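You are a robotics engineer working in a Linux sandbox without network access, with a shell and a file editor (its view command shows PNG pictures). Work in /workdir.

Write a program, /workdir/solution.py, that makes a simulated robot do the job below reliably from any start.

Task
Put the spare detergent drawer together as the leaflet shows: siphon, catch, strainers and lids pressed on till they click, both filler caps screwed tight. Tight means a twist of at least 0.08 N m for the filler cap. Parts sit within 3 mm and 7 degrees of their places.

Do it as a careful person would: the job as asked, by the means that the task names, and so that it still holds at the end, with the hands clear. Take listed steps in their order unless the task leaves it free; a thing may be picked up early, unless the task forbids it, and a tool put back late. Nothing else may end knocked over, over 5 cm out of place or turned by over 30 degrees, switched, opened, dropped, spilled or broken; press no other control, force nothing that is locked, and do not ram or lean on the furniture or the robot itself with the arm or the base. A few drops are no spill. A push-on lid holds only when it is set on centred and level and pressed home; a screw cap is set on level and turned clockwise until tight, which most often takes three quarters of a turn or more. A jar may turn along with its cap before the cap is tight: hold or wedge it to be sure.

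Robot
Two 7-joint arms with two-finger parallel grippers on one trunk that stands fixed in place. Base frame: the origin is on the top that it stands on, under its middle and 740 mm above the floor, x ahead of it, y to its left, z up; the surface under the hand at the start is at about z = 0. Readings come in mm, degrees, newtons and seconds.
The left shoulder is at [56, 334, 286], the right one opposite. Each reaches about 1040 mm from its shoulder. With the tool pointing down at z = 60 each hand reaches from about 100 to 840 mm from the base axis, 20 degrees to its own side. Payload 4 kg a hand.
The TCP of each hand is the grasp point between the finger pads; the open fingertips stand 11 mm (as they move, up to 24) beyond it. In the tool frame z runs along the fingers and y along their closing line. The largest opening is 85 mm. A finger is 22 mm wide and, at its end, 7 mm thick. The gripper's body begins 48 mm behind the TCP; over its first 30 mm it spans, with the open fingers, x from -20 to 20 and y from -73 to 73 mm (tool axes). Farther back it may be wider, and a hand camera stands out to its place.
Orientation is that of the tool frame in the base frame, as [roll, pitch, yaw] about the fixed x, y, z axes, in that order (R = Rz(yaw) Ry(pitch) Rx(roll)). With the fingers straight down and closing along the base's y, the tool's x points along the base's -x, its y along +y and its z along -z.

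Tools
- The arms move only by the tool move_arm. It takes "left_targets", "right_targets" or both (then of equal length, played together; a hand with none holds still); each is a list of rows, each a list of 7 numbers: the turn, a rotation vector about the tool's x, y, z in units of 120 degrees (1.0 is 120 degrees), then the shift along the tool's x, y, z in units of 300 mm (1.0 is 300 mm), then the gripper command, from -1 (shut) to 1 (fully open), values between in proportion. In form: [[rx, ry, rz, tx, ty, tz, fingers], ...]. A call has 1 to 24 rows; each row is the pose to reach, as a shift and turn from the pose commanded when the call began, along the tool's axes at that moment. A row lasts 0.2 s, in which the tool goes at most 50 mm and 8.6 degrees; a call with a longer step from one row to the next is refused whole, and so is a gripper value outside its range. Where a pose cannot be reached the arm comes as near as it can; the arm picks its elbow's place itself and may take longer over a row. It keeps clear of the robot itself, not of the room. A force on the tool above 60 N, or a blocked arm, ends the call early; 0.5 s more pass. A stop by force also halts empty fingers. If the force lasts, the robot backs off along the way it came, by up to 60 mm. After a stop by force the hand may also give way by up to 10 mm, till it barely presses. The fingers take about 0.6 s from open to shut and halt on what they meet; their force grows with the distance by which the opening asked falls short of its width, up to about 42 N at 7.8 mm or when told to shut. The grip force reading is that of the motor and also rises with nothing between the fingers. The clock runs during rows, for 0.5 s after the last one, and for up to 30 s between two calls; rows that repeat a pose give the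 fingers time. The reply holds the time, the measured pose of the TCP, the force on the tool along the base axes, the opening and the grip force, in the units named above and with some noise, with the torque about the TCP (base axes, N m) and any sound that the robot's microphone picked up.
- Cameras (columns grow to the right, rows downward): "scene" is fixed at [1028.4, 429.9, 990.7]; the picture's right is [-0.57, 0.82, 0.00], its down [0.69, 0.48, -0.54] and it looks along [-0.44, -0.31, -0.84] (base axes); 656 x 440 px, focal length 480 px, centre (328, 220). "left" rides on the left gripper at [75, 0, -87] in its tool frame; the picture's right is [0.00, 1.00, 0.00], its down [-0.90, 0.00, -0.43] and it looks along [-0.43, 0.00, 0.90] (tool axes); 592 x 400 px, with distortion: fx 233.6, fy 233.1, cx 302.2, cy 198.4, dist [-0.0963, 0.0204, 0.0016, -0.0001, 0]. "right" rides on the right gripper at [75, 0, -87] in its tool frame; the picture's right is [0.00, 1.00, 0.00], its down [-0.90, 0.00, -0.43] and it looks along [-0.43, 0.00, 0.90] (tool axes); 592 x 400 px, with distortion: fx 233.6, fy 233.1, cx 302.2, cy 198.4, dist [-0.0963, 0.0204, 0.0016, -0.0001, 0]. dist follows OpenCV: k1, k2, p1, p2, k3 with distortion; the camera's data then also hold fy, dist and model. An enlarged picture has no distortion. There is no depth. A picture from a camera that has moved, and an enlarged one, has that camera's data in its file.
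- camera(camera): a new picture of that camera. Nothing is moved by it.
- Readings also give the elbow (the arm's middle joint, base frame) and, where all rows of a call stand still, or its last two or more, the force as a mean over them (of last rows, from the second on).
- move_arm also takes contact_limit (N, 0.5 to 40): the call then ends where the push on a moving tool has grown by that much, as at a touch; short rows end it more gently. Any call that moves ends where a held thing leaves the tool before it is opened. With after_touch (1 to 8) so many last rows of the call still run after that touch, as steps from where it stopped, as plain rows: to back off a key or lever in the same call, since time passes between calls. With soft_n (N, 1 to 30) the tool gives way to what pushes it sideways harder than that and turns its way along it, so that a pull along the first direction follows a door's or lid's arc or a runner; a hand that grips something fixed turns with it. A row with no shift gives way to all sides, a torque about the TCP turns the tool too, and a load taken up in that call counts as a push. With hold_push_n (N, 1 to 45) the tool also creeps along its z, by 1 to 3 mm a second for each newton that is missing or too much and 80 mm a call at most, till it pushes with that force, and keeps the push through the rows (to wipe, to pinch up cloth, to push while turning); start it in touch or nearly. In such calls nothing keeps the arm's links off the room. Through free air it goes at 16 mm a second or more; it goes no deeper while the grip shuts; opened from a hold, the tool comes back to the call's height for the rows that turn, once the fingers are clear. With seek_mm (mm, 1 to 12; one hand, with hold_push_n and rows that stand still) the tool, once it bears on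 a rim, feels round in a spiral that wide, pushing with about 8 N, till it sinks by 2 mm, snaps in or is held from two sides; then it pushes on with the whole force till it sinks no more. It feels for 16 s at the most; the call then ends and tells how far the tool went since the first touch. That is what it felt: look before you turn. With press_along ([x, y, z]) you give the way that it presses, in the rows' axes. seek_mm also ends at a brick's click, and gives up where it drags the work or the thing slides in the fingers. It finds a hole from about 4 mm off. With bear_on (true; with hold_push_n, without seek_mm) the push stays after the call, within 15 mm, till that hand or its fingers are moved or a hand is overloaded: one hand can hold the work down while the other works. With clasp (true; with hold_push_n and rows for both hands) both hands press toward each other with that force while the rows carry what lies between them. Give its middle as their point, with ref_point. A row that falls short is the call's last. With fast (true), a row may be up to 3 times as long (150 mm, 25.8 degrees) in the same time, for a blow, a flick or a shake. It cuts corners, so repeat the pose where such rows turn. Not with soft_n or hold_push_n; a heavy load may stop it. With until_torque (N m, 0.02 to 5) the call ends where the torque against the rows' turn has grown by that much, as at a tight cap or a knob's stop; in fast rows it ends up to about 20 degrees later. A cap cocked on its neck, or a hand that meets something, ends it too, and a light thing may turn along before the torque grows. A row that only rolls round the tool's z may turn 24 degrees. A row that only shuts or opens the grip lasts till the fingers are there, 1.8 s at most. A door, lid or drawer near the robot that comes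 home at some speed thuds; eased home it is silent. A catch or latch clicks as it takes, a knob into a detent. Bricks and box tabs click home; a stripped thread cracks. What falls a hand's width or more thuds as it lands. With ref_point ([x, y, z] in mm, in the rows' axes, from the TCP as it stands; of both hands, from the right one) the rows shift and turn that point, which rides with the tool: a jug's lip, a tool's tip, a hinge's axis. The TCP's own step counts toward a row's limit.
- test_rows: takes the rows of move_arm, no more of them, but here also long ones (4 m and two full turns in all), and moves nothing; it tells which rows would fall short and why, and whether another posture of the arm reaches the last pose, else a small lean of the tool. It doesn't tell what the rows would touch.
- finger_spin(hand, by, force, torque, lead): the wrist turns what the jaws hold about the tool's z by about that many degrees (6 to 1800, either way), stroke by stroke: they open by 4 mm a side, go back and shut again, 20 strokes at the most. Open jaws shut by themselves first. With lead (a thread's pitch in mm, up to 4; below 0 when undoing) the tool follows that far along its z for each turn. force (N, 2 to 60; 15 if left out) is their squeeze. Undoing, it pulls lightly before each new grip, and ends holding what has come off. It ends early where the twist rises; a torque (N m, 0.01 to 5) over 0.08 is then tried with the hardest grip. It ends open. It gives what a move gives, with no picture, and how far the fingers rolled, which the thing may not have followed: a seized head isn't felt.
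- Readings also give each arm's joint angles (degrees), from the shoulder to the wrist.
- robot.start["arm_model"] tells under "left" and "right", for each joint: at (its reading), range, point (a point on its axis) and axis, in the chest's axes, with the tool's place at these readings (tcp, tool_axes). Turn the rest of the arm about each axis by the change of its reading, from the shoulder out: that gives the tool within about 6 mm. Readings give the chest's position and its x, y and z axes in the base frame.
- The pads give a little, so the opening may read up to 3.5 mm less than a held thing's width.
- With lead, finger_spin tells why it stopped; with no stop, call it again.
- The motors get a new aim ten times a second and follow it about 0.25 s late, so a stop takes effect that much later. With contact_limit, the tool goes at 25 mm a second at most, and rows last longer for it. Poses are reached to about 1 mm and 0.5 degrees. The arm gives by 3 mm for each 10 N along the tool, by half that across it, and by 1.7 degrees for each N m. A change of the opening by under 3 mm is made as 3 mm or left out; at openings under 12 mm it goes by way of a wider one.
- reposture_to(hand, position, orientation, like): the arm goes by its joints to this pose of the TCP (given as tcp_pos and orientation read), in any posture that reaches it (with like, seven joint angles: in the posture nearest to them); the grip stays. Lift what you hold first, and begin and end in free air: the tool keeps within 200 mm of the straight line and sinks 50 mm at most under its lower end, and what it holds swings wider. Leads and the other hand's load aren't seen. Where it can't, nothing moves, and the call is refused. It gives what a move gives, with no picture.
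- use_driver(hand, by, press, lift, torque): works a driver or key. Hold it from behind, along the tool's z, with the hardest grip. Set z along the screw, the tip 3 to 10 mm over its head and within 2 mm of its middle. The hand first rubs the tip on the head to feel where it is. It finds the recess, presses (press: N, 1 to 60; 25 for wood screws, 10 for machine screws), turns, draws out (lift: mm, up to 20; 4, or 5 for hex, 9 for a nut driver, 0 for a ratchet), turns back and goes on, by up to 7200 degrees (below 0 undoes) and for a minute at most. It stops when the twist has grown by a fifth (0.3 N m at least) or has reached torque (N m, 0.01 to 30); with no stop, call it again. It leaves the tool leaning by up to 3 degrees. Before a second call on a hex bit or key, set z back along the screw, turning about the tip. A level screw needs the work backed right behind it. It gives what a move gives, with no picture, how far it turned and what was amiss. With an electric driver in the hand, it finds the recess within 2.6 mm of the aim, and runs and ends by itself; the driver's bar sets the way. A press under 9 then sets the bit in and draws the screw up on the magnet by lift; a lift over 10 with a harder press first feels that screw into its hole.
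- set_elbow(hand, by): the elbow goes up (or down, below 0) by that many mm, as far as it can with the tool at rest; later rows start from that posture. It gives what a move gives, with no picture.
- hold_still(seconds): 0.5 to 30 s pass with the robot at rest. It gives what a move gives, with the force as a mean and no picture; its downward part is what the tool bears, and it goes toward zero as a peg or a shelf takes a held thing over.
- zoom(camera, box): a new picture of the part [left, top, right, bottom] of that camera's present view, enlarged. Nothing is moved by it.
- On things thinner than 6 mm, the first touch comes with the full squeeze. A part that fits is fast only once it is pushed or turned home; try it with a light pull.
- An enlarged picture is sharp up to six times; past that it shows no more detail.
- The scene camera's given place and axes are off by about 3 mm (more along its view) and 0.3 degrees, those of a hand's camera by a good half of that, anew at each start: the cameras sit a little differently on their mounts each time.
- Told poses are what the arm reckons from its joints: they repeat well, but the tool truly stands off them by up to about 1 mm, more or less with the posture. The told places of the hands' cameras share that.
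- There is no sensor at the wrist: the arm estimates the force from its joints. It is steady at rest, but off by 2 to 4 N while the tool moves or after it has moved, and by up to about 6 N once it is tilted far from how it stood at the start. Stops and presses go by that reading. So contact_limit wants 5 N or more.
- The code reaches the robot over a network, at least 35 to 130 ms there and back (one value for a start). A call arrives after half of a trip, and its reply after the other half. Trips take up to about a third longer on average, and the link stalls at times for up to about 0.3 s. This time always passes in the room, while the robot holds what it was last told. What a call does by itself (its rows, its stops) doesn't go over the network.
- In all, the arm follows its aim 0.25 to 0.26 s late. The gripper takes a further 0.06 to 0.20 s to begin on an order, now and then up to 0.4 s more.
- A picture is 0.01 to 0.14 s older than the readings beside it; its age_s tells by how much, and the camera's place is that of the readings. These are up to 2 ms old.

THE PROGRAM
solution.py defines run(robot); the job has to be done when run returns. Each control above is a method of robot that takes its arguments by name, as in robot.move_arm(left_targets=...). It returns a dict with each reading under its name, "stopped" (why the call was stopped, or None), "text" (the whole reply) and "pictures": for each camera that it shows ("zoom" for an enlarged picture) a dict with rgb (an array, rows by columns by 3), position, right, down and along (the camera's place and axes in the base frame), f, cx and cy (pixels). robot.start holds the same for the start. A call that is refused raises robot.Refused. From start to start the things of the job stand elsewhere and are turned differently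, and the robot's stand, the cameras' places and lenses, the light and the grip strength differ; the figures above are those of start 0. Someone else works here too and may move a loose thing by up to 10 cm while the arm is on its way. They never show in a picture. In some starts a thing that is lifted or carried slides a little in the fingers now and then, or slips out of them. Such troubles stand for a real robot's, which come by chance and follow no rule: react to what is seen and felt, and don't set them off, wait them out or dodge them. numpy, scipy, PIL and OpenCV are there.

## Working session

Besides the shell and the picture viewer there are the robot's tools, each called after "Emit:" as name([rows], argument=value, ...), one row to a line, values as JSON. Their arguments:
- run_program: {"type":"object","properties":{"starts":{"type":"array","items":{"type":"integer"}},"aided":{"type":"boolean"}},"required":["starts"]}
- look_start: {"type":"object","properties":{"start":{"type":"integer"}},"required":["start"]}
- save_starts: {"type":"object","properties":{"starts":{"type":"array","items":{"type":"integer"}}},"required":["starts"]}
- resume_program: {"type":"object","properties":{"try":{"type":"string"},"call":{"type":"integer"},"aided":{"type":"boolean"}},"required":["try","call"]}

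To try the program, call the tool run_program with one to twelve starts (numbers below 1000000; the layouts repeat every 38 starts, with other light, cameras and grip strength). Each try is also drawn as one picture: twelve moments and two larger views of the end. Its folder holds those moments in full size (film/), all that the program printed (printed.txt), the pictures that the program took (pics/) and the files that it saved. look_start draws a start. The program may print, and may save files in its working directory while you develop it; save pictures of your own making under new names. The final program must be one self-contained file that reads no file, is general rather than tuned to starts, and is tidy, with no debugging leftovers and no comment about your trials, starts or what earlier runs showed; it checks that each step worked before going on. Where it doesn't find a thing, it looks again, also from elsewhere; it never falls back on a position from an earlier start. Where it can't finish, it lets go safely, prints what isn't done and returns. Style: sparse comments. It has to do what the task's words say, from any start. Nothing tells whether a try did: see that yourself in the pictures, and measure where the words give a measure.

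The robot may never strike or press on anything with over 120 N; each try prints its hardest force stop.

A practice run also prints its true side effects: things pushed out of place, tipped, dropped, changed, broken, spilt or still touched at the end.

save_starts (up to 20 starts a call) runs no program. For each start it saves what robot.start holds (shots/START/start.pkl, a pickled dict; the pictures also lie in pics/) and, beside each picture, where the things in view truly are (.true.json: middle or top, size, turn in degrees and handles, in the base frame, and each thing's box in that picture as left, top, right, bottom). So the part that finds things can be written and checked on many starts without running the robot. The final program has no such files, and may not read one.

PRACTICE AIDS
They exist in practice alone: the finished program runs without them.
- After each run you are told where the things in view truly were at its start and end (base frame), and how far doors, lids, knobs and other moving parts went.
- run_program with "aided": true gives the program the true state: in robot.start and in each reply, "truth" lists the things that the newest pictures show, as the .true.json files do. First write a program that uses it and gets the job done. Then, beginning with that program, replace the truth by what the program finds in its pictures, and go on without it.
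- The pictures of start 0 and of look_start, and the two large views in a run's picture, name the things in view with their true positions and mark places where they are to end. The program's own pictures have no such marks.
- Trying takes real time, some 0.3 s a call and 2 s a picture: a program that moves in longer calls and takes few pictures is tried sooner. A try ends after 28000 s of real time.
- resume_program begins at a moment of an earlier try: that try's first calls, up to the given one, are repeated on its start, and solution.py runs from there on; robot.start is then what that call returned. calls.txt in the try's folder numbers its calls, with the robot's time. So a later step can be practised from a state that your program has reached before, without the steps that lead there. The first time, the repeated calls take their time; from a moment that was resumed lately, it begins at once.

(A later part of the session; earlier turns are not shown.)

View /workdir/runs/052_start501/film.png

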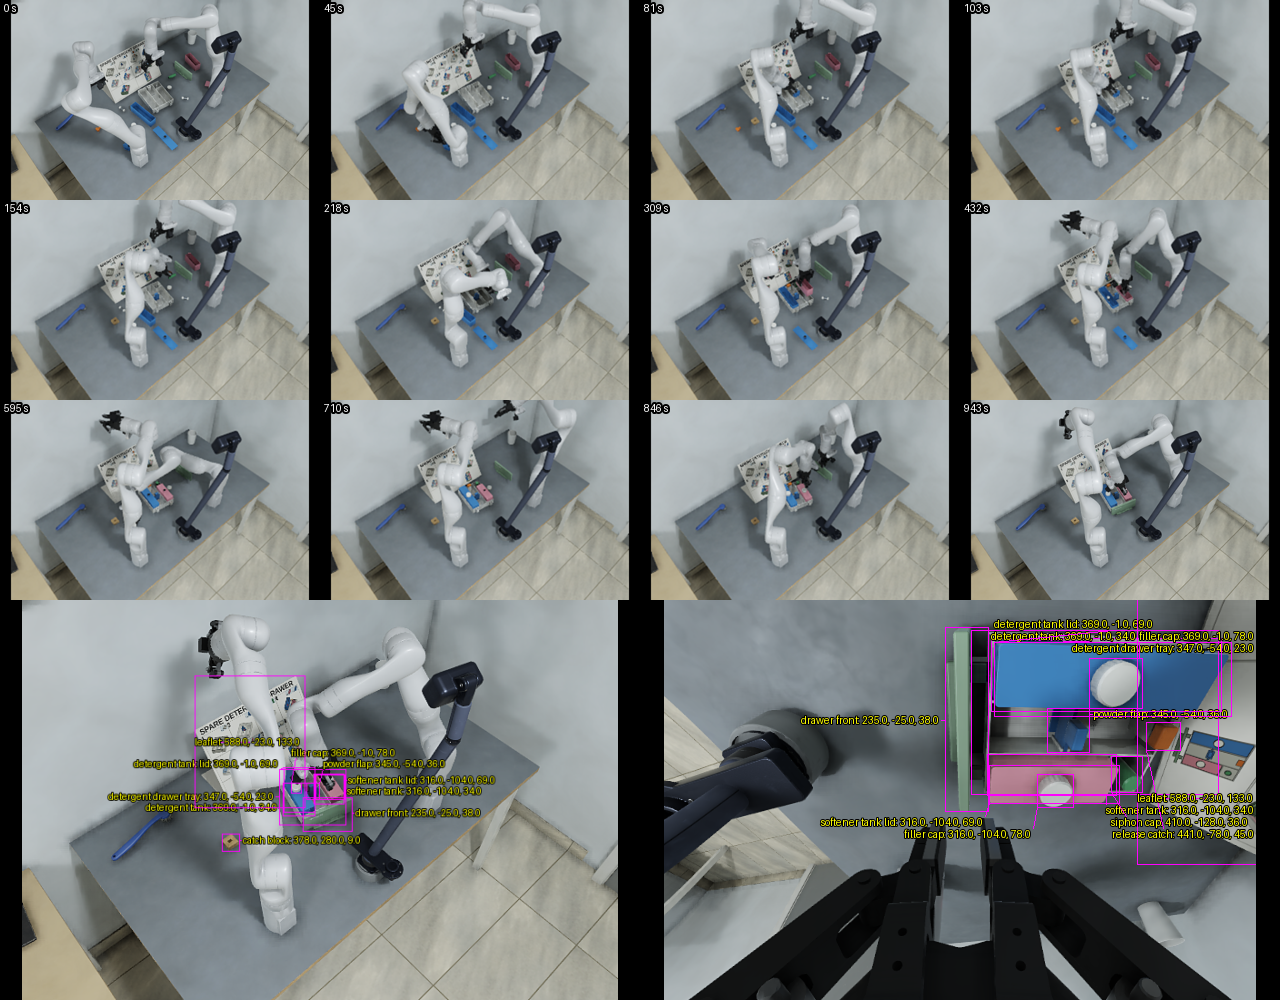

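```bash
cd /workdir && cat dev/sub.py && cat src/h_sight.py
```

```text
def sub(p,*pairs):
    s=open(p).read()
    for a,b in zip(pairs[::2],pairs[1::2]):
        assert a in s,(p,a); s=s.replace(a,b)
    open(p,'w').write(s)
def between(p,a,b,new):
    s=open(p).read(); i=s.index(a); j=s.index(b,i) if b else len(s); open(p,'w').write(s[:i]+new+s[j:])


# ---------------------------------------------------------------- getting about

class Motion:
    def __init__(self, robot):
        self.robot = robot
        self.hands = left, right = Hand(robot, 'left'), Hand(robot, 'right')
        left.other, right.other = right, left
        self.leaflet, self.tray, self.block, self.parts = the_things()
        self.things = [self.tray, self.block] + self.parts
        self.room = Room(self.hands, self.leaflet, self.things)

    def rise(self, hand, height=TRAVEL):
        lift = height - lowest(hand.boxes().at(hand.T))[0]
        goal = shifted(hand.aim, lift * Z)
        if lift > 2 and (reply := hand.feel(goal))['stopped']:
            hand.expect(reply, goal)

    def travel(self, hand, T, q, then=None):
        """Go through free air to a tool pose; the other arm makes way for it and for the pose that follows."""
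        room, q = self.room, hand.arm.follow(q, T, 6)[0]
        if np.abs(q - hand.q).max() < 6 and hand.is_at(T, 25):
            return hand.move(T)
        ends = q if then is None else np.r_[q, hand.arm.follow(q, then, 6)[0]]
        meeting = hand.other.load is not None
        free = meeting or hand.body(ends).gap(room.other_arm(hand, 25)).min() > 15
        way = room.route(hand, q[0]) if free else None
        for entangled in (False, True):
            if way is None and entangled:
                self.make_way(hand, room.other_arm(hand, 0))
            if way is None and not meeting:
                self.make_way(hand.other, hand.body(np.r_[np.linspace(hand.q, q[0], 4)[1:3], ends]).flat())
            if way is None and (entangled or not meeting):
                way = room.route(hand, q[0])
        if way is None:
            hand.missed.append(T)
            raise Trouble(f'the {hand.name} hand has no free way')
        try:
            for posture in way:
                hand.swing(posture)
        except Trouble:
            hand.missed.append(T)
            raise

    def make_way(self, hand, avoid):
        for refuge in self.room.refuges(hand, avoid)[:5]:
            way = self.room.route(hand, refuge)
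            if way is not None:
                for posture in way:
                    hand.swing(posture)
                return


# ---------------------------------------------------------------- finding and measuring

def levelled(T):
    return pose(turn(Z, np.degrees(np.arctan2(T[1, 0], T[0, 0]))), np.r_[T[:2, 3], 0])


def around(shape, T, margin):
    return apply(T, shape.middle + CORNERS * ((shape.high - shape.low) / 2 + margin))


class Sight(Motion):
    SHARP = 0.48  # the score of edges that show a known thing even in a shadow

    def measure(self, thing, views, prior, start=None, **options):
        """Fit a thing's shape to some views, the other known things being in the way."""
        start = thing.T if start is None else start
        found = fit(thing.shape, start, views, prior, thing.kind.tint, self.room.screens([thing]), **options)
        if thing.kind.turns > 4:
            middle = apply(found.T, thing.shape.middle)
            R = aligned(start[:3, 2], found.T[:3, 2]) @ start[:3, :3]
            found.T = pose(R, middle - R @ thing.shape.middle)
        return found

    def is_reversed(self, thing, found, views):
        """Whether a thing's mouth is not at the end where a fit has it."""
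        if thing.kind.mouth is None or found.score < 0.3:
            return False
        own, other = (hollowness(thing.kind, T, views[0], self.room.screens([thing]), facing)
                      for T, facing in ((found.T, 0.45), (found.T @ thing.kind.flip, 0.3)))
        return own < 0.1 or other > (0.25 if thing.tumbled else 0.35)

    def settled(self, thing, T, eye):
        """The nearest way to lie on the table, or on what is underneath, in the same line of sight."""
        middle, turns = apply(T, thing.shape.middle), (T @ thing.kind.symmetries)[:, :3, :3]
        rest, R = max(itertools.product(thing.kind.rests, turns), key=lambda pair: pair[0][2, :3] @ pair[1][2])
        R = aligned(R @ rest[2, :3], Z) @ R
        levels = np.arange(0, max(lowest(thing.shape.boxes.at(T))[0], 0) + 6, 0.25)
        column = balls(middle * (1, 1, 0) + levels[:, None, None] * Z, 0)
        inside = column.gap(self.room.obstacles(thing, clutter=False)) < 0
        height = levels[inside].max(initial=0) + apply(rest, thing.shape.middle)[2]
        return pose(R, middle + (height - middle[2]) * (eye - middle) / (eye - middle)[2] - R @ thing.shape.middle)

    def locate(self, thing, views, start, doubt, **options):
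        """Fit a thing that lies near a pose; one that has tumbled may also lean on other things."""
        shift, measure = doubt * probe_depth(thing.kind), functools.partial(self.measure, thing, views, **options)
        flat = spread((shift, shift, 0.2), (0.2, 0.2, 50 * shift / thing.shape.reach))
        fits = [measure(flat, start)]
        if not thing.tumbled:
            return fits[0]
        fits += [measure(spread((shift, shift, lean), 1.5 * lean), start) for lean in (2, 9)]
        fits.sort(key=lambda found: -found.score)
        lying = measure(flat, self.settled(thing, fits[0].T, views[0].eye))
        for found in fits:
            boxes = thing.shape.boxes.at(found.T)
            leans = -8 < boxes.gap(self.room.obstacles(thing))[0] < 3
            alike = (np.abs(found.T - lying.T)[2] < (0.15, 0.15, 0.15, 5)).all()
            if lowest(boxes)[0] > -5 and found.score > lying.score + 0.08 + 0.1 * alike + 0.15 * (not leans):
                return found
        return lying

    def identify(self, thing, views, start, doubt=1.3, **options):
        """Measure a thing that lies near a pose, and rate the result by edges and colour."""
        found = self.locate(thing, views, start, doubt, **options)
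        if self.is_reversed(thing, found, views):
            found = self.locate(thing, views, found.T @ thing.kind.flip, 0.6, **options)
            found.score *= 0.5 if self.is_reversed(thing, found, views) else 1
        return self.rated(thing, found, views)

    def vessel_round(self, thing, T):
        """The tank or the tray in which a small thing at a pose lies, if any."""
        vessels = (t for t in self.things[::-1] if t.kind.is_vessel and t.known and thing.shape.reach < 60)
        return next((t for t in vessels if t.encloses(apply(T, thing.shape.middle))), None)

    def rated(self, thing, found, views):
        vessel = self.vessel_round(thing, found.T) if thing.tumbled else None
        found.worth = found.score * stands_out(thing.kind, found.T, views, self.room.screens([thing]), vessel)
        return found

    def reconsider(self, thing, found, view):
        """Try a tumbled thing rolled about its long axis, in all the views that have shown it there."""
        middle, axis = apply(found.T, thing.shape.middle), (thing.shape.high - thing.shape.low).argmax()
        earlier = [(seen, T) for seen, T in thing.glimpses
                   if np.linalg.norm(apply(T, thing.shape.middle) - middle) < thing.shape.reach][-2:]
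        views, options = [view] + [seen for seen, _ in earlier], {'wobble': 0.7 * bool(earlier)}
        rolls = range(0, 360, 360 if axis == 2 and thing.kind.turns > 4 else 30)
        starts = [twisted(found.T, np.r_[0, 0, 0, np.radians(roll) * found.T[:3, axis]], middle) for roll in rolls]
        shift = probe_depth(thing.kind)
        fits = [self.rated(thing, self.measure(thing, views, spread((shift, shift, 9), 10), T, **options), views)
                for T in starts + [T for _, T in earlier]]
        fits.sort(key=lambda other: -other.worth)
        best = max((self.identify(thing, views, T, 0.6, **options) for T in (found.T, fits[0].T, fits[:2][-1].T)),
                   key=lambda other: other.worth)
        return best if best.worth > 0.6 * found.worth else found

    def remeasure(self, thing, view):
        """Measure the things next to a tumbled one, which it may have knocked aside."""
        for other in self.things:
            if other.known and other.base is None and not other.tumbled:
                group, shape = self.built() if other is self.tray else ([other], other.shape)
                if thing.shape.boxes.at(thing.T).gap(shape.boxes.at(other.T), 30.0)[0] < 30:
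                    stayed, *moved = (fit(shape, other.T, [view], spread((by, by, 0), (0, 0, 40 * by / shape.reach)),
                                          None, self.room.screens(group)) for by in (0.7, 4, 12))
                    best = max(moved, key=lambda found: found.score)
                    if best.seen > 0.3 and best.score > max(stayed.score + 0.12, 0.45):
                        other.put(best.T)

    def calibrate(self, hand):
        """Find how the camera sits on its mount from where it sees the open finger pads."""
        pads = pad_shape(85)
        views = [hand.look(apply(hand.T, solid.points * (1.3, 1, 1) + 3 * s * Y))
                 for solid, s in zip(pads.solids, (1, -1))]
        links = Shape([block(30, (44 * s, 63 * s), (-50, -28)) for s in (1, -1)], step=20)
        for view in views:
            view.blockers = [(links, hand.T)]
        found = max((fit(pads, hand.T @ pose(p=(x, 0, z)), views, spread(1.5, 0.1))
                     for x in (-2, 2) for z in (-5, -2.5, 0, 2.5, 5)), key=lambda found: found.score)
        hand.calibrated = found.score > 0.7
        if hand.calibrated:
            hand.mount = inverse(views[0].told) @ hand.T @ inverse(found.T) @ views[0].T

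    def overview(self):
        """Whole pictures from all three cameras."""
        height, width = self.robot.start['pictures']['scene']['rgb'].shape[:2]
        picture = self.robot.zoom(camera='scene', box=[0, 0, width, height])['pictures']['zoom']
        arms = [piece for hand in self.hands for piece in hand.blockers()]
        scene = View(picture, blockers=arms, balance=table_balance(View(picture, blockers=arms)))
        return [hand.look() for hand in self.hands] + [scene]

    def find_large(self):
        views = self.overview()
        for thing in (self.leaflet, self.tray):
            if not thing.known:
                masks = [uncovered(view, self.room.screens()) for view in views]
                guesses = sightings(thing.kind, views, masks, most=12)
                fits = [self.identify(thing, views, T, wobble=3.0) for T in guesses]
                best = max((found for found in fits if found.score > 0.43), key=lambda found: found.worth, default=None)
                if best is None or best.worth < LIKELY:
                    return
                thing.put(best.T)
                thing.trust = 1.0
                self.room.take_in(thing)

    def check_ends(self, views):
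        """Settle which way round the tray stands by its fittings alone."""
        tray, prior = self.tray, spread((3, 3, 0), (0, 0, 1.5))
        ways = [self.measure(tray, views, prior, tray.T @ pose(turn(Z, angle)), wobble=1.0).T for angle in (0, 180)]
        screens = self.room.screens([tray])
        fits = [fit(tray_fittings(), T, views, spread(0.3), None, screens + [(tray.shape, T)], 1.0) for T in ways]
        tray.put(ways[np.argmax([found.score for found in fits])])

    def guesses(self, thing, whole, mask):
        """Poses at which a view may show a thing; one that has tumbled may lie in any way, and on other things."""
        if not thing.tumbled:
            return sightings(thing.kind, [whole], [mask])
        unlike = [t for t in self.things if t.kind.tint is not thing.kind.tint and t is not self.block]
        mask = uncovered(whole, self.room.screens(unlike))
        spot = functools.partial(sightings, thing.kind, [whole], [mask], len(thing.kind.rests))
        raised, others = [T for level in (25, 45, 66) for T in spot(4, level)], self.room.obstacles(clutter=False)
        return spot(10) + [T for T in raised if thing.shape.boxes.at(T).gap(others)[0] < 12]

    def scan(self, hand, whole, things):
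        """Find things in a hand's view, the large ones first; those that were known are found anew or lost."""
        close_up = functools.cache(lambda x, y, z, size: hand.look(np.array([x, y, z]) + CORNERS * (size, size, 20)))
        for group in ([t for t in things if t.shape.reach > 60], [t for t in things if t.shape.reach <= 60]):
            former = [(thing, thing.T, thing.trust) for thing in group if thing.known]
            guesses = [(thing, twisted(T, np.r_[0, 0, 0, 0, 0, angle], thing.middle))
                       for thing, T, _ in former for angle in (0, np.pi)]
            for thing in group:
                thing.forget()
            mask = uncovered(whole, self.room.screens()) if group else None
            for thing in {thing.kind: thing for thing in group}.values():
                guesses += [(thing, T) for T in self.guesses(thing, whole, mask)]
            fits = []
            for thing, T in guesses:
                centre = np.round(apply(T, thing.shape.middle) / 20) * 20
                view = close_up(*centre, 50 if thing.shape.reach <= 60 else 110)
                fits.append((self.identify(thing, [view], T), thing.kind, view))
            for found, kind, view in sorted(fits, key=lambda entry: -entry[0].worth * entry[0].seen ** 0.5):
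                thing = next((t for t in group if t.kind is kind and not t.known), None)
                if thing and thing.tumbled and found.worth > LIKELY:
                    found = self.reconsider(thing, found, view)
                knocked = thing and thing.tumbled and found.worth > SURE
                shoved = [t for t in self.things if knocked and t.kind.tint is not kind.tint]
                overlap = -kind.shape.boxes.at(found.T).gap(self.room.obstacles(*shoved, clutter=False))[0]
                before = sum(trust for old, T, trust in former if old.kind is kind
                             and np.linalg.norm(apply(T, kind.shape.middle) - apply(found.T, kind.shape.middle)) < 8)
                if thing and overlap < 8 and (found.worth > LIKELY or before > SURE and found.score > self.SHARP):
                    thing.put(found.T)
                    thing.trust = before + found.worth
                    self.room.take_in(thing)
                    if thing.tumbled:
                        thing.glimpses.append((view, found.T))
                        self.remeasure(thing, whole)

    def lookout(self, spots, weights, heights):
        """The free hand, tool pose and posture that bring most of some weighted spots into view."""
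        room, random, choices = self.room, np.random.default_rng(int(weights.sum() * 1e3)), []
        for hand in (hand for hand in self.hands if hand.load is None):
            count = 400
            tools = np.tile(np.eye(4), (count, 1, 1))
            tools[:, :3, :3] = Rotation.from_euler('xyz', random.uniform((160, -20, 0), (200, 20, 360), (count, 3)),
                                                   degrees=True).as_matrix()
            tools[:, :2, 3] = spots[random.choice(len(spots), count, p=weights / weights.sum()), :2]
            tools[:, :3, 3] += np.c_[random.normal(0, 150, (count, 2)), random.uniform(*heights, count)]
            gripper = hand.boxes().at(tools)
            cost, q = room.postures(hand, tools)
            cost[np.minimum(gripper.gap(room.tall()), room.wall_gap(gripper, False)) < 18] = np.inf
            view, screens = View(hand.lens), room.screens()
            for k in np.flatnonzero(cost < 4)[:25]:
                view.T, view.blockers = tools[k] @ CAMERA, hand.blockers(q[k]) + hand.other.blockers()
                gain = weights @ self.in_sight(view, spots, screens)
                choices.append((gain / (8 + cost[k] + np.abs(q[k] - hand.q).max() / 25), hand, tools[k], q[k]))
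        if not choices:
            raise Trouble('there is no place to look from')
        return max(choices, key=lambda choice: choice[0])[1:]

    def in_sight(self, view, spots, screens):
        """How well a view shows each spot, from 0 to 1."""
        seen = view.sees(spots, screens) & view.inside(view.project(spots), 25)
        return seen * np.clip((SIGHT - np.linalg.norm(spots - view.eye, axis=1)) / 250, 0, 1)

    def search(self, wanted, centre, radius, heights, views):
        """Look from one new place after another, adding to the views so far, until the wanted things are found."""
        spots = table_grid(40) + 10 * Z
        weights = 1 / (1 + (np.linalg.norm(spots - centre, axis=1) / radius) ** 4)
        weights *= np.min([np.linalg.norm(spots - hand.arm.shoulder, axis=1) for hand in self.hands], 0) < 1050
        for attempt in range(16):
            if all(thing.trust > SURE for thing in wanted):
                break
            screens = self.room.screens()
            unseen = weights * np.prod([1 - 0.8 * self.in_sight(view, spots, screens) for view in views], 0)
            unseen *= 1 if any(not thing.known for thing in wanted) else 0.01
            for thing in (t for t in wanted if t.known and t.trust <= SURE):
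                unseen += 2 * (np.linalg.norm((spots - thing.middle)[:, :2], axis=1) < thing.shape.reach + 40)
            hand, T, q = self.lookout(spots, unseen * (1 + 1e-3 * attempt), heights)
            try:
                self.travel(hand, T, q)
            except Trouble:
                continue
            views.append(self.look_round(hand))
            for thing in wanted:
                if thing.tumbled and thing.trust < SURE - 0.025 * attempt:
                    thing.forget()
                thing.tumbled |= attempt > 6 and not thing.known
        if not all(thing.known for thing in wanted):
            raise Trouble('not found: ' + ', '.join(thing.name for thing in wanted if not thing.known))

    def look_round(self, hand):
        if not hand.calibrated and hand.opening > 84:
            self.calibrate(hand)
        view = hand.look()
        if not self.tray.known:
            self.find_large()
        else:
            doubtful = [t for t in self.things if t.known and t.trust <= SURE and t.base is None
                        and self.in_sight(view, around(t.shape, t.T, 0), self.room.screens([t])).mean() > 0.3]
            self.scan(hand, view, [t for t in self.things if t.local is None] + doubtful)
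        return view

    def survey(self):
        """Find everything on the table."""
        for hand in self.hands:
            hand.set_fingers(85)
            hand.feel(shifted(hand.T, max(420 - hand.T[2, 3], 0) * Z))
            hand.balance = table_balance(hand.look())
            self.calibrate(hand)
        self.find_large()
        self.search([self.tray], np.mean([hand.T[:3, 3] for hand in self.hands], 0) * (1, 1, 0), 450, (330, 440), [])
        views = [self.look_round(hand) for hand in self.hands]
        with contextlib.suppress(Trouble):  # what is missing is looked for again when it is needed
            self.search(self.parts, self.tray.middle, 450, (330, 440), views)
        self.check_ends(views)
        for view in views:
            self.note_clutter(view)
        for a, b in itertools.combinations(self.parts, 2):
            if a.kind is b.kind and a.known and b.known and (a.middle - b.middle) @ (a.home - b.home)[:3, 3] < 0:
                a.local, b.local = b.local, a.local

    def note_clutter(self, view):
        """Keep clear of whatever else is brightly coloured; wood and floor tiles are not."""
        spots = table_grid(25) + 20 * Z
        pixels = view.project(spots)
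        mask = cv2.erode(uncovered(view, self.room.screens()).astype(np.float32), np.ones((13, 13)))
        gaudy = (chroma(view.colours(pixels, 2.5))[1] > 0.25) & (sample(mask, pixels) > 0.5)
        gaudy &= (self.in_sight(view, spots, ()) > 0) & (balls(spots[:, None], 0).gap(self.room.obstacles(), 40.0) > 25)
        if gaudy.any():
            self.room.clutter.append(balls(spots[gaudy], 24))

    def check_load(self, hand):
        """See how the held part sits in the fingers: as it was taken, unless it has clearly slid."""
        part, axes = hand.load, hand.T[:3, :3]
        views, start = [hand.look(around(part.shape, part.T, 10))], hand.T @ part.gripped
        firm = spread((1.2, 0.3, 0.15), (0.5, 1.2, 0.5), axes @ np.c_[np.cross(Y, part.sure), Y, part.sure])
        found = self.measure(part, views, firm, start)
        fall = unit(-Z + axes[:, 1] * axes[2, 1])
        for doubt, good in ((1, 0.85), (3, 0.5)):
            if found.score < good:
                prior = np.c_[spread((doubt, 0.3, doubt), (1, 8 * doubt, 1), axes), np.r_[4 * fall, 0, 0, 0]]
                slid = self.measure(part, views, prior, start)
                if slid.score > found.score + (0.03 if part.mishaps else 0.12):
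                    found, part.gripped = slid, inverse(hand.T) @ slid.T
        if found.score < 0.3:
            raise Trouble(f'the {part.name} does not sit in the fingers as it should')
        self.note_hold(part, found, views)

    def note_hold(self, part, found, views):
        part.put(found.T, part.base)
        if self.is_reversed(part, found, views):
            part.put(self.measure(part, views, spread(0.5, 0.3), found.T @ part.kind.flip).T, part.base)
            part.gripped = part.local
            raise Trouble(f'the {part.name} is the other way round')

    def built(self):
        """The things that make up the drawer so far, and their shape in the tray's frame."""
        built = [t for t in self.things if t is self.tray or t.fast and (t.parent.fast or t.parent is self.tray)]
        return built, Shape.joined([(t.shape, (inverse(self.tray.T) @ t.T)[:3, 3]) for t in built])

    def check_drawer(self, hand, part):
        """Measure the drawer as far as it is built, and then what the part goes on."""
        tray, parent, mouth = self.tray, part.parent, part.home[:3, 3] + part.entry * Z
        views = [hand.look(mouth + CORNERS * (size, size, 10)) for size in (110, 45)]
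        built, drawer = self.built()
        screens, best = self.room.screens(built), Fit(tray.T)
        for shift, swing in ((1.5, 0.7), (8, 5)):
            prior = spread((shift, shift, 0.5), (0.15, 0.15, swing))
            found = fit(drawer, levelled(tray.T), views, prior, white if len(built) < 4 else None, screens)
            best = found if found.score > best.score + 0.05 else best
            if best.score > 0.55:
                break
        if best.score < 0.35:
            views, prior = self.overview(), spread((12, 12, 0), (0, 0, 8))
            starts = [shifted(tray.T, step) for step in table_grid(35, (-105, 106), (-105, 106))]
            fits = [fit(drawer, levelled(T), views, prior, None, screens, wobble=3.0) for T in starts]
            tray.put(max(fits, key=lambda found: found.score).T)
            raise Trouble('the drawer is not where it was')
        tray.put(best.T)
        if parent is not tray:
            found = self.measure(parent, views, spread((0.5, 0.5, 0.1), (0, 0, 0.2)))
            if found.score > 0.5:
                tray.put(found.T @ inverse(parent.T) @ tray.T)
```

```bash
cd /workdir && cat src/b_parts.py
```

```text
# ---------------------------------------------------------------- the gripper and the things (mm)

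def fingertip(opening):
    """How far the fingertips stand beyond the TCP."""
    return np.sqrt(57.5 ** 2 - (opening / 2 - 5.7) ** 2) - 33


def pad_spans(opening, play=0.0):
    tip = fingertip(opening)
    return [(22, (s * opening / 2, s * (opening / 2 + play + thick)), (tip - 38, tip - short))
            for s in (1, -1) for thick, short in ((7, 0), (13.5, 6.5))]


@functools.cache
def finger_shape(opening):
    """What the gripper hides from a camera."""
    tip, y = fingertip(opening), opening / 2
    outline = [(y, tip - 36), (y + 15, tip - 36), (y + 35, tip - 44), (min(y, 8), -58), (73, -70), (73, -97), (8, -97)]
    links = [Solid([(x, s * y, z) for x in (-19, 19) for y, z in outline]) for s in (1, -1)]
    return Shape([block(*span) for span in pad_spans(opening)] + links + [block(46, 70, (-100, -47))], step=20)


@functools.cache
def limb_shape(length):
    return Shape([lathe([(60, -45), (104, -15), (104, length + 15), (60, length + 45)])], step=200)


@functools.cache
def gripper_boxes(opening, play=PLAY):
    """The room that the gripper needs while it opens from a hold, with a safety margin."""
    tip, wide = fingertip(opening), opening + 2 * play
    spans = pad_spans(opening, play) + [
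        (31, wide + 30, (tip - 44, tip - 36)), (36, wide + 66, (tip - 56, tip - 43)),
        (40, min(146, wide + 90), (tip - 72, tip - 56)), (40, 146, (-97, tip - 72)), (76, 84, (-185, -78)),
        ((37, 99), 30, (-125, -81)), ((-57, -30), 36, (-119, -80)), ((33, 80), 92, (-162, -141))]
    return Boxes(*zip(*(block(*span).box for span in spans)), [0.8] * 4 + [1.5, 2, 3, 4, 3, 5, 4, 5])


def pad_shape(opening):
    """The two finger pads, to find the camera's place by."""
    tip, bend = fingertip(opening), np.radians(np.linspace(0, 90, 5))
    outline = np.r_[np.c_[6.2 + 4.7 * np.cos(bend), tip - 4.7 + 4.7 * np.sin(bend)], [[10.9, tip - 37.2]]]
    pads = [Solid([(u * x, s * (opening / 2 + y), z) for x, z in outline for u in (1, -1) for y in (0, 6.6)])
            for s in (1, -1)]
    seams = [(np.array([(10.9, s * (opening / 2 + 1.5), tip - z) for z in (4.7, 37.2)]), X) for s in (1, -1)]
    return Shape(pads, seams, 1)


def holds(shape, zone, across, up, floors, places=(0,), cost=0.0, steepest=60, yaws=(0,)):
    """Grasps that close across a zone, leaning from the up direction, the pads' lowest corner on a floor."""
    low, high = np.array([(-s / 2, s / 2) if np.isscalar(s) else s for s in zone], float).T
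    side, middle, width = np.cross(up, across), (low + high) / 2, (high - low) @ np.abs(across)
    grid = np.array(list(itertools.product(*(np.arange(a, b + 0.1) if not n else [(a + b) / 2]
                                             for a, b, n in zip(low, high, across)))))
    offsets = np.array([0, -2, 2, -4, 4, -6, 6, -8, 8, -10, 10])
    for place, floor, angle, way in itertools.product(places, floors, range(-steepest, steepest + 1, 15), (1, -1)):
        ahead = turn(across, angle) @ -up
        R = np.c_[np.cross(way * across, ahead), way * across, ahead]
        tips = middle + (place + offsets[:, None]) * side + (floor + 11 * abs(ahead @ side) - middle @ up) * up
        tools = np.array([pose(R, tip - fingertip(width) * ahead) for tip in tips])
        costs = np.where(gripper_boxes(width + 2).at(tools).gap(shape.boxes) > 0, 0.04 * np.abs(offsets), np.inf)
        for k, tip in enumerate(tips):
            pad = (grid - tip) @ R
            pad = pad[(np.abs(pad[:, 0]) < 9.6) & (pad[:, 2] < -1) & (pad[:, 2] > -36)]
            span = np.linalg.norm(np.ptp(pad, axis=0)) if len(pad) else 0
            costs[k] += 30 / span if span > 5 else np.inf
        if np.isfinite(costs.min()):
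            for yaw in yaws:
                yield pose(turn(Z, yaw)) @ tools[costs.argmin()], width, cost + costs.min() + 0.02 * abs(place)


def chroma(rgb):
    logs = np.log(np.asarray(rgb, np.float32) + 6)
    return logs[..., 0] - logs[..., 1], logs[..., 2] - logs[..., 1]


def hue(angle, full, width):
    """How much pixels, balanced so that the table is grey 100, look like a colour (0 to 1)."""
    c, s = np.float32(np.cos(np.radians(angle))), np.float32(np.sin(np.radians(angle)))

    def likeness(rgb):
        a, b = chroma(rgb)
        along, aside = a * c + b * s, b * c - a * s
        return np.clip(along / full, 0, 1) * np.exp(-(aside / (0.04 + width * np.abs(along))) ** 2)
    return likeness


def pale(bright, warm):
    """Likewise for things that are brighter and warmer than the table but have no colour."""
    def likeness(rgb):
        a, b = chroma(rgb)
        level = np.log(np.asarray(rgb, np.float32).mean(-1) / 100 + 0.01)
        return np.maximum(np.minimum(bright * level + warm * (a - b), 2.5 - np.hypot(a, b) / 0.1), -0.5)
    return likeness


blue, pink, orange, tan = hue(146, 0.45, 0.25), hue(10, 0.3, 0.3), hue(-54, 0.65, 0.3), hue(-64, 0.4, 0.2)
green, pale_green = hue(217, 0.45, 0.2), hue(236, 0.18, 0.25)
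white, paper, cream = pale(0.8, 1.5), pale(0.8, 1.6), pale(0.15, 5)


class Grasps:
    """Tool poses in a thing's frame, with their widths and costs."""

    def __init__(self, rows):
        self.poses, self.widths, self.costs = (np.array(column) for column in zip(*rows))


class Kind:
    """A sort of thing: shape, colour, symmetry about z, ways to lie (the usual one first) and grasps.

    A thing that is open at one end has a mouth: points on its rim, and as many inside it.
    """

    def __init__(self, shape, tint, turns=1, downs=(-Z,), zones=(), coloured=None, mouth=None, waist=None,
                 is_vessel=False):
        self.shape, self.tint, self.turns, self.coloured = shape, tint, turns, coloured or shape
        self.mouth = mouth and np.stack(mouth, 1)
        self.flip = twisted(np.eye(4), np.r_[0, 0, 0, np.pi * Y], waist * Z if waist else shape.middle)
        self.symmetries = np.array([pose(turn(Z, 360 * k / turns)) for k in range(turns)])
        self.rests = [pose(aligned(unit(np.array(down, float)), -Z)) for down in downs]
        for rest in self.rests:
            rest[:2, 3] = -apply(rest, shape.middle)[:2]
            rest[2, 3] = max(solid.radius - apply(rest, solid.points)[:, 2].min() for solid in shape.solids)
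        self.zones, self.is_vessel = zones, is_vessel

    def grasps(self):
        return Grasps(row for zone in self.zones for row in holds(self.shape, *zone))


AWKWARD = 7.0  # the cost of a grasp that is only for getting a part out of a tight spot


def peg(x, y, top, tip, at=(0, 0)):
    return Solid(np.vstack([oblong(x, y, top, at), oblong(x, y, tip + 2, at), oblong(x - 2.4, y - 2.4, tip, at)]))


@functools.cache
def tray_fittings():
    """What tells one end of the tray from the other."""
    solids = [block((29, 83), (44.5, 47.5), (1, 45)), block(24, (80, 99), (1, 45)),
              lathe([(10, 1), (10, 36.5), (7, 38)], (56.25, 72.25))]
    solids += [block((46 * s, 64 * s), (-116, -99), (0, 40)) for s in (1, -1)]
    holes = [oblong(12.8, 8.8, 45, (0, 89))] + [oblong(9.1, 9.1, 40, (55 * s, -108.1)) for s in (1, -1)]
    return Shape(solids, [(hole, Z) for hole in holes])


def tray_kind():
    solids = [block(170, 200, (0, 3.8))] + tray_fittings().solids
    for s in (1, -1):
        solids += [block((85 * s, 82 * s), 200, (0, 45)), block(170, (100 * s, 97 * s), (0, 45)),
                   block((27.5 * s, 30.5 * s), 198, (1, 45))]
        solids += [block((23.6 * s, 29 * s), y, (1, 43)) for y in ((-15.4, -12.6), (-7.4, -4.6))]
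    partitions = [(((27.5 * s, 30.5 * s)[::s], 150, (10, 45)), X, Z, (26, 33), (-30, 30)) for s in (1, -1)]
    return Kind(Shape(solids, tray_fittings().marks), cream, zones=partitions, is_vessel=True)


def flap_kind():
    shape = Shape([block(38, 22, (0, 4), 1), block(54, 4, (0.5, 40), 0.5), block(24, 12, (40, 64), 1.5)], step=2)
    faces, sides = (22, 12, (41, 63)), (24, 10, (41, 63))
    return Kind(shape, blue, 2, (-Z, (0, -12, 1)), [
        (faces, Y, Z, (44,)), (sides, X, Z, (44,), (0,), 0.3), (sides, X, Y, (-4.5,), (0,), 0.5),
        ((20, 10, (0, 64)), Z, Y, (-1,), (0,), AWKWARD, 30), ((36, 22, (0, 4)), Y, -Z, (-12,), (0,), AWKWARD, 45)])


def catch_kind():
    shape = Shape([block(26, 18, (0, 16), 3), peg(12, 8, 1, -16)], step=1.5)
    long_way, short_way, stem = (26, 12, (3, 13)), (20, 18, (3, 13)), (12, 8, (-15, -3))
    return Kind(shape, orange, 2, (-Y, -X, Z, (0, -3, -1), (-2, 0, -1)), [
        (long_way, X, Z, (1.8,)), (short_way, Y, Z, (1.8,), (0,), 0.3),
        (long_way, X, Y, (-7.5,)), ((8, 8, (-16, 16)), Z, Y, (-7.5,), (0,), 2),
        (short_way, Y, X, (-9,)), (long_way, X, -Z, (-14,)),
        (stem, X, Y, (-7.5,), (4.5,), 0.5, 30), (stem, Y, X, (-9,), (-4.5,), 1, 0), (stem, X, -Z, (3,), (0,), 0, 0),
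        (long_way, X, Y, (0,), (0,), AWKWARD, 15), (short_way, Y, X, (2,), (0,), AWKWARD, 15),
        (stem, X, Y, (-1.5,), (4.5,), AWKWARD, 15)])


def tube_kind(diameter, length, tint, bands=()):
    profile = [(diameter, 0), (diameter, length - 2), (diameter - 4, length)]
    marks = [(circle(diameter, z), None) for z in bands] + [(circle(diameter / 2 - 0.7, 0), -Z)]
    ends = None
    if bands:
        ends = Shape([lathe([profile[0], (diameter, bands[0])]), lathe([(diameter, bands[1])] + profile[1:])])
    line, table = (diameter, 0, (0, length - 2)), 1.5 - diameter / 2
    zones = [(line, X, Z, (length - 17, length - 23), (0,), 0, 30), (line, X, -Z, (-17,), (0,), 0, 30),
             (line, X, Y, (table,), (8 - length / 2, 0, length / 2 - 9)),
             ((12, 12, (0, length)), Z, Y, (table,), (0,), 2),
             (line, X, Y, (-3,), (12 - length / 2, 0, length / 2 - 12), AWKWARD, 15),
             ((12, 12, (0, length)), Z, Y, (-1,), (0,), AWKWARD, 15)]
    mouth = circle(0.75 * diameter, 0), circle(0.2 * diameter, 0)
    return Kind(Shape([lathe(profile)], marks, 1.5), tint, 24, (-Y, -Z, Z), zones, ends, mouth)


def tank_kind(length, tint):
    solids = [block(48, length - 2, (0, 3)), lathe([(8, 2), (8, 15.5), (6, 16.5)])]
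    for s in (1, -1):
        solids += [block((25 * s, 22 * s), length - 2, (0, 60), 1.2),
                   block(48, (s * length / 2, s * (length / 2 - 3)), (0, 60), 1.2)]
    sides, places = (50, 110, (0, 60)), (0, -length / 5, length / 5)
    zones = [(sides, X, Z, (44,), places, 0, 45), (sides, X, -Z, (-18,), places, 0, 30),
             (((22, 25), 110, (0, 60)), Z, X, (8,), places, 1, 30)]
    mouth = [[(s * x, y, 60) for s in (1, -1) for y in np.linspace(-0.45, 0.45, 20) * length] for x in (23.2, 14)]
    return Kind(Shape(solids), tint, 2, (-Z, -X, Z), zones, mouth=mouth, is_vessel=True)


def lid_kind(length, tint):
    plug = np.vstack([oblong(43, length - 7, 7), oblong(43, length - 7, 2), oblong(39, length - 7, 0)])
    top = np.vstack([oblong(48.4 - a, length - 1.6 - b, z) for a, b in ((0, 6), (2, 2), (6, 0)) for z in (7.3, 9.7)])
    shape = Shape([Solid(top, 0.8), Solid(plug), lathe([(24, 8), (24, 21.3), (22, 22.5)])], [(circle(18, 22.5), Z)])
    neck, plate, places = (0, 24, (11, 21)), (50, 130, (7, 10)), (0, -45, 45)
    zones = [(neck, Y, Z, (12,), (0,), 0, 45), (neck, Y, Z, (12,), (0,), 0.7, 45, (45, 90, 135)),
             (plate, X, Z, (1.5,), places, 3), (plate, X, -Z, (-15,), places, 1, 30),
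             (((8, 21), 130, (0, 10.5)), Z, X, (10,), places[1:], 5, 30)]
    return Kind(shape, tint, 2, (-Z, Z, (-6, 0, 7)), zones, mouth=(circle(20.5, 22.5), circle(9, 22.5)), waist=8.5)


def cap_kind():
    shape = Shape([lathe([(34, 0), (34, 12.8), (31.4, 16)])], [(circle(24.3, 0), -Z)], 2)
    line = (35, 0, (0, 14))
    zones = [(line, X, Z, (1.8,)), (line, X, -Z, (-14.2,)), (line, X, Y, (-9,)),
             (line, X, Z, (7,), (0,), AWKWARD, 15), (line, X, -Z, (-8,), (0,), AWKWARD, 15)]
    return Kind(shape, white, 24, (-Z, Z, -Y), zones, mouth=(circle(29, 0), circle(20, 0)))


def front_kind():
    solids = [block(180, (-12, 0), (0, 74), 2), block(112, (-26, -9), (0, 12), 2)]
    for x in (55, -55):
        solids += [block((x - 8, x + 8), (-2, 14), (39, 46), 0.8), peg(8, 8, 41, 18.3, (x, 9.3))]
    edges = (120, (-10, -2), (0, 74))
    return Kind(Shape(solids), pale_green, 1, (-Z, (0, -62, 14), (0, 22, -1)), [
        ((130, (-12, 0), (20, 72)), Y, Z, (48,), (0, -30, 30)),
        (edges, Z, Y, (-11, -7), (0, -28, 28), 2, 30), (edges, Z, -Y, (-4,), (0, -28, 28), 2, 30)])


def leaflet_kind():
    lean = turn(X, 63.1)
    panel = Solid(block(420, 297, 2).points @ lean.T + (0, -29.3, 133), axes=lean)
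    prop = Solid([(x, y, z) for x in (-205, 205) for y, z in ((-94, 0), (96, 0), (-26, 130))], axes=lean)
    return Kind(Shape([panel, prop], step=8), paper, coloured=Shape([panel], step=8))


def block_kind():
    return Kind(Shape([block(40, 40, (0, 18))], step=2), tan, 4)


LIKELY, SURE = 0.2, 0.4  # the worth of a sighting that counts, and of those that settle where a thing is


class Thing:
    """A thing in the room. Its pose is kept relative to what bears it: a hand, another thing or the table.

    A part goes entry mm deep into its seat on its parent, and finds the way in from play mm aside.
    """

    def __init__(self, name, kind, parent=None, seat=(0, 0, 0), entry=0.0, play=(0, 0), joint='loose'):
        self.name, self.kind, self.shape = name, kind, kind.shape
        self.parent, self.seat, self.entry, self.play, self.joint = parent, pose(p=seat), entry, play, joint
        self.base = self.local = self.gripped = self.sure = self.last_seen = self.content = None
        self.fast, self.tumbled, self.trust, self.mishaps = False, False, 0.0, 0
        self.glimpses = []  # views of it since it last moved, each with the place where it was seen

    @property
    def T(self):
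        return self.local if self.base is None else self.base.T @ self.local

    @property
    def known(self):
        return self.local is not None and (not isinstance(self.base, Thing) or self.base.known)

    @property
    def carried(self):
        return self.base.carried if isinstance(self.base, Thing) else self.base is not None

    @property
    def middle(self):
        return apply(self.T, self.shape.middle)

    @property
    def home(self):
        """Where the thing belongs in the finished drawer."""
        return self.T if self.parent is None else self.parent.home @ self.seat

    @property
    def offset(self):
        """Where the part's foot is, seen from its seat."""
        return (inverse(self.home) @ self.T)[:3, 3]

    def encloses(self, point):
        inside = apply(inverse(self.T), point)
        return (self.shape.low < inside).all() and (inside < self.shape.high).all()

    def put(self, T, base=None):
        self.base, self.local = base, T if base is None else inverse(base.T) @ T

    def forget(self):
        if self.known and (self.trust > SURE or self.last_seen is None):
            self.last_seen = self.middle
        self.base = self.local = None
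        self.fast, self.trust = False, 0.0


def the_things():
    """The leaflet, the tray, the wooden block and the parts in the leaflet's order."""
    tray, strainer, cap = Thing('tray', tray_kind()), tube_kind(18, 48, white, (8, 34)), cap_kind()
    sides = (('detergent', 192, blue, (-56.25, 0, 3.8)), ('softener', 140, pink, (56.25, -26.25, 3.8)))
    tanks = [Thing(f'{name} tank', tank_kind(length, tint), tray, seat, 41.2, (0.7, 0.7))
             for name, length, tint, seat in sides]
    lids = [Thing(f'{name} lid', lid_kind(length, tint), tank, (0, 0, 53.5), 6.5, (1.2, 0.5), 'click')
            for (name, length, tint, _), tank in zip(sides, tanks)]
    return Thing('leaflet', leaflet_kind()), tray, Thing('block', block_kind()), [
        Thing('powder flap', flap_kind(), tray, (0, -10, 3.8), 41.2, (0.5, 0.6)),
        Thing('release catch', catch_kind(), tray, (0, 89, 45), 16, (0.9, 0.8), 'click'),
        Thing('siphon cap', tube_kind(22, 60, green), tray, (56.25, 72.25, 6.2), 31.8, (1.2, 1.2), 'click'),
        *tanks,
        *(Thing(f'strainer of the {tank.name}', strainer, tank, (0, 0, 4.4), 12.1, (1.0, 1.0), 'click')
          for tank in tanks),
        *lids,
        *(Thing(f'filler cap of the {lid.name}', cap, lid, (0, 0, 12.6), 9.9, (0.9, 0.9), 'screw') for lid in lids),
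        Thing('drawer front', front_kind(), tray, (0, -117.4, 1), 20.7, (1.0, 0.8))]
```

```bash
cd /workdir && python3 - <<'E'
import sys; sys.path.insert(0,'dev')
from sub import *
sub('src/i_job.py',"""        self.persist(vessel, lambda _, planner: self.pour(vessel, *planner.pouring(stood)), lambda: vessel.content is None)
""","""        self.persist(vessel, lambda _, planner: self.pour(vessel, *planner.pouring(stood)), lambda: not vessel.content)
""")
s=open('dev/e21.py').read()
i=s.index('_T0=[0]')
s=s[:i].replace("_DROPPED.add(p)","_DROPPED.add(p); _T0[0]=_T[0]")+'''_T0=[0]; _SKIP=[]; _LIM=1000
def _limit(f):
    def g(self,*a):
        if _T[0]-_T0[0]>_LIM: raise TimeoutError('time')
        return f(self,*a)
    return g
Job.take=_limit(Job.take); Job.search=_limit(Job.search); Job.work_free=_limit(Job.work_free)
def _next(self): return next((p for p in self.parts if not p.fast and p not in _SKIP and (p.parent is self.tray or p.parent.fast)),None)
Job.next_part=_next
def run(robot):
    job=Job(robot); res=''
    try:
        job.survey()
        while p:=job.next_part():
            if p not in _DROPPED: _T0[0]=_T[0]
            try: job.persist(p,job.toward_seat,lambda:job.next_part() is not p); res+='+' if p.fast else 'o'
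            except (Trouble,TimeoutError) as e:
                t=truth_near(p,p.middle if p.known else p.last_seen); res+='F'; _SKIP.append(p); _T0[0]=_T[0]
                log('FAIL',p.name,e,'TRUE',t and (t['centre'],t['tilt'],t['foot_top_z'])); job.withdraw()
                if 'tank' in p.name and ' of ' not in p.name or res.count('F')>1 or not job.tray.known: break
    except Exception: log(traceback.format_exc()[-900:]); print('CRASH')
    pickle.dump(_ALL,open('truth.pkl','wb')); log('cpu',time.process_time()); print(res)
'''
open('dev/e21.py','w').write(s)
E
awk 'length>120{print FILENAME": "FNR}' src/*.py; cat src/e_hand.py | sed -n 1,156p
```

```text
# ---------------------------------------------------------------- one hand of the robot

CAMERA = pose(np.c_[Y, turn(Y, -25.5) @ -X, turn(Y, -25.5) @ Z], (75, 0, -87))


class Trouble(Exception):
    """A step did not go as planned."""


class Refusal(Trouble):
    """The robot would not make a move."""


class Hand:
    def __init__(self, robot, name):
        start = robot.start
        self.robot, self.name, self.other = robot, name, None
        self.arm = Arm(start['arm_model'][name], pose(np.array(start['chest axes']).T, start['chest position']))
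        self.lens = start['pictures'][name]
        self.mount, self.balance = np.eye(4), np.ones(3)
        self.load, self.held_width = None, 0.0
        self.fingers, self.clicks, self.calibrated = 1.0, 0, False
        self.missed = []  # poses that the hand has failed to reach
        self.read(start)
        self.aim = self.T

    def read(self, reply):
        angles, position, self.q, self.force, self.moment = (
            np.array(reply[f'{self.name}_{key}'], float)
            for key in ('orientation', 'tcp_pos', 'joint angles', 'force', 'moment'))
        self.opening = float(reply[f'{self.name}_opening'])
        self.T = pose(Rotation.from_euler('xyz', angles, degrees=True).as_matrix(), position)

    def call(self, tool, aim=None, **arguments):
        """Run a tool of the robot and keep track of the pose that it is commanded to."""
        try:
            reply = getattr(self.robot, tool)(**arguments)
        except self.robot.Refused as refusal:
            raise Refusal(f'{tool} was refused: {refusal}')
        self.read(reply)
        self.other.read(reply)
        heard = str(reply.get('heard'))
        self.clicks += ('snap' in heard or 'click' in heard) - ('pop' in heard)
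        self.aim = aim if aim is not None and not reply['stopped'] and self.is_at(aim, 1.5) else self.T
        self.check_hold()
        self.other.check_hold()
        return reply

    def check_hold(self):
        if self.load and self.opening < self.held_width - 5:
            part, self.load = self.load, None
            if part.base is self:
                part.forget()
            raise Trouble(f'the {part.name} has slipped from the {self.name} hand')

    def is_at(self, T, slack):
        return np.linalg.norm(T[:3, 3] - self.T[:3, 3]) < slack and angle_between(T, self.T) < slack

    def rows(self, T, step=40.0, stay=0):
        change = inverse(self.aim) @ T
        swing = Rotation.from_matrix(change[:3, :3]).as_rotvec(degrees=True)
        count = int(max(np.linalg.norm(change[:3, 3]) / step, np.linalg.norm(swing) / 7)) + 1
        shares = np.minimum(np.arange(1, min(count + stay, 24) + 1) / min(count, 24), 1)
        return [[*map(float, share * np.r_[swing / 120, change[:3, 3] / 300]), self.fingers] for share in shares]

    def feel(self, T, step=40.0, stay=0, **options):
        """A straight move that may end early."""
        return self.call('move_arm', T, **{f'{self.name}_targets': self.rows(T, step, stay)}, **options)

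    def move(self, T, step=40.0, **options):
        reply = self.feel(T, step, **options)
        if not reply['stopped'] and not self.is_at(T, 2):
            reply = self.feel(T, step, **options)
        self.expect(reply, T)

    def approach(self, T):
        """A move toward or among things, which ends if it meets one."""
        self.move(T, 20, contact_limit=18)

    def push(self, force, rows=7, roll=0.0, aside=0.0):
        """Press straight down with a force, perhaps rolling or shifting; the hand then still presses."""
        targets = self.rows(shifted(self.aim @ pose(turn(Z, roll)), aside), stay=rows - 1)
        return self.call('move_arm', **{f'{self.name}_targets': targets},
                         hold_push_n=force, press_along=(-self.T[2, :3]).tolist())

    def expect(self, reply, T):
        if reply['stopped'] or not self.is_at(T, 4):
            self.missed.append(T)
            raise Trouble(f'the {self.name} hand did not arrive: {reply["stopped"] or "out of reach"}')

    def set_fingers(self, opening):
        self.fingers = float(np.clip(opening / 42.5 - 1, -1, 1))

    def grip(self, opening):
        self.set_fingers(opening)
        return self.feel(self.aim)

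    def swing(self, goal, splits=5):
        """Go to a posture on a straight line in joint space, in pieces that the robot accepts."""
        shares = np.linspace(0, 1, 9)[:, None]
        path = self.q + shares * (goal - self.q)
        tools = self.arm.forward(path)[2]
        places = tools[:, :3, 3]
        bow = np.linalg.norm(places - places[0] - shares * (places[-1] - places[0]), axis=1).max()
        angles = Rotation.from_matrix(tools[-1, :3, :3]).as_euler('xyz', degrees=True)
        reply = None
        if bow < 150 and places[:, 2].min() > places[[0, -1], 2].min() - 30:
            with contextlib.suppress(Refusal):
                reply = self.call('reposture_to', tools[-1], hand=self.name, position=places[-1].tolist(),
                                  orientation=angles.tolist(), like=goal.tolist())
        if reply:
            self.expect(reply, tools[-1])
        elif splits and np.abs(goal - self.q).max() > 15:
            self.swing(path[4], splits - 1)
            self.swing(goal, splits - 1)
        else:
            self.move(tools[-1])

    def boxes(self):
        """The gripper and its load, in the tool frame."""
        gripper = gripper_boxes(int(min(max(self.opening, 0), 85)))
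        return gripper + self.load.shape.boxes.at(self.load.local, 2) if self.load else gripper

    def body(self, q):
        links, T = self.arm.links(q)
        return links + self.boxes().at(T)

    def blockers(self, q=None):
        """The shapes and poses of what the arm hides from a camera."""
        points, _, tools = self.arm.forward(self.q if q is None else q)
        T = self.T if q is None else tools[0]
        joints = [points[0, 1] * (1, 1, 0), *points[0, [1, 3, 5]], apply(T, -160 * Z)]
        limbs = [(limb_shape(round(np.linalg.norm(b - a), -1)), pose(aligned(Z, unit(b - a)), a))
                 for a, b in zip(joints, joints[1:])]
        return [(finger_shape(int(np.clip(self.opening, 0, 85))), T)] + limbs

    def look(self, points=None):
        """A picture from the hand's camera, enlarged round some points or whole."""
        size = np.array(self.lens['rgb'].shape[1::-1], float)
        low, high = np.zeros(2), size
        if points is not None:
            local = apply(inverse(self.T @ CAMERA @ self.mount), points)
            flat = np.clip(local[:, :2] / np.maximum(local[:, 2:], 1), -1.4, 1.4)
            r2 = (flat ** 2).sum(1, keepdims=True)
            bent = flat * (1 + self.lens['dist'][0] * r2 + self.lens['dist'][1] * r2 ** 2)
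            pixels = np.clip(bent * self.lens['f'] + (self.lens['cx'], self.lens['cy']), 0, size)
            half = size / 2 * max((np.ptp(pixels, axis=0) / size).max(), 1 / 6)
            middle = np.clip((pixels.min(0) + pixels.max(0)) / 2, half, size - half)
            low, high = middle - half, middle + half
        picture = self.robot.zoom(camera=self.name, box=np.r_[low, high].round(1).tolist())['pictures']['zoom']
        view = View(picture, self.mount, balance=self.balance)
        self.T = view.told @ inverse(CAMERA)
        view.blockers = self.blockers() + self.other.blockers()
        return view
```

```bash
cd /workdir && for r in runs/04[0-4]_* runs/052_*; do [ -f $r/log.txt ] && awk -v r=$r '/^ *[0-9.]+ #[0-9]+ (take|hand_over|insert|set_down|press|screw)/{step=$3; t=$1; fits=0} /fit[0-9]+ (check_load|hand_over|check_drawer)/{fits++} /has slipped/{print step, fits}' $r/log.txt; done | sort | uniq -c; for r in runs/04[0-4]_* runs/052_*; do [ -f $r/log.txt ] && grep -c "hand_over [a-z]" $r/log.txt; done | wc -l;  cat runs/052_*/log.txt | grep -c "#[0-9]* hand_over"
```

```text
      5 hand_over 0
      8 insert 0
      2 set_down 0
      8 take 0
36
43
```

```bash
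cd /workdir && python3 dev/build.py dev/spy.py dev/e20.py dev/e21.py
```

```text
(no output)
```

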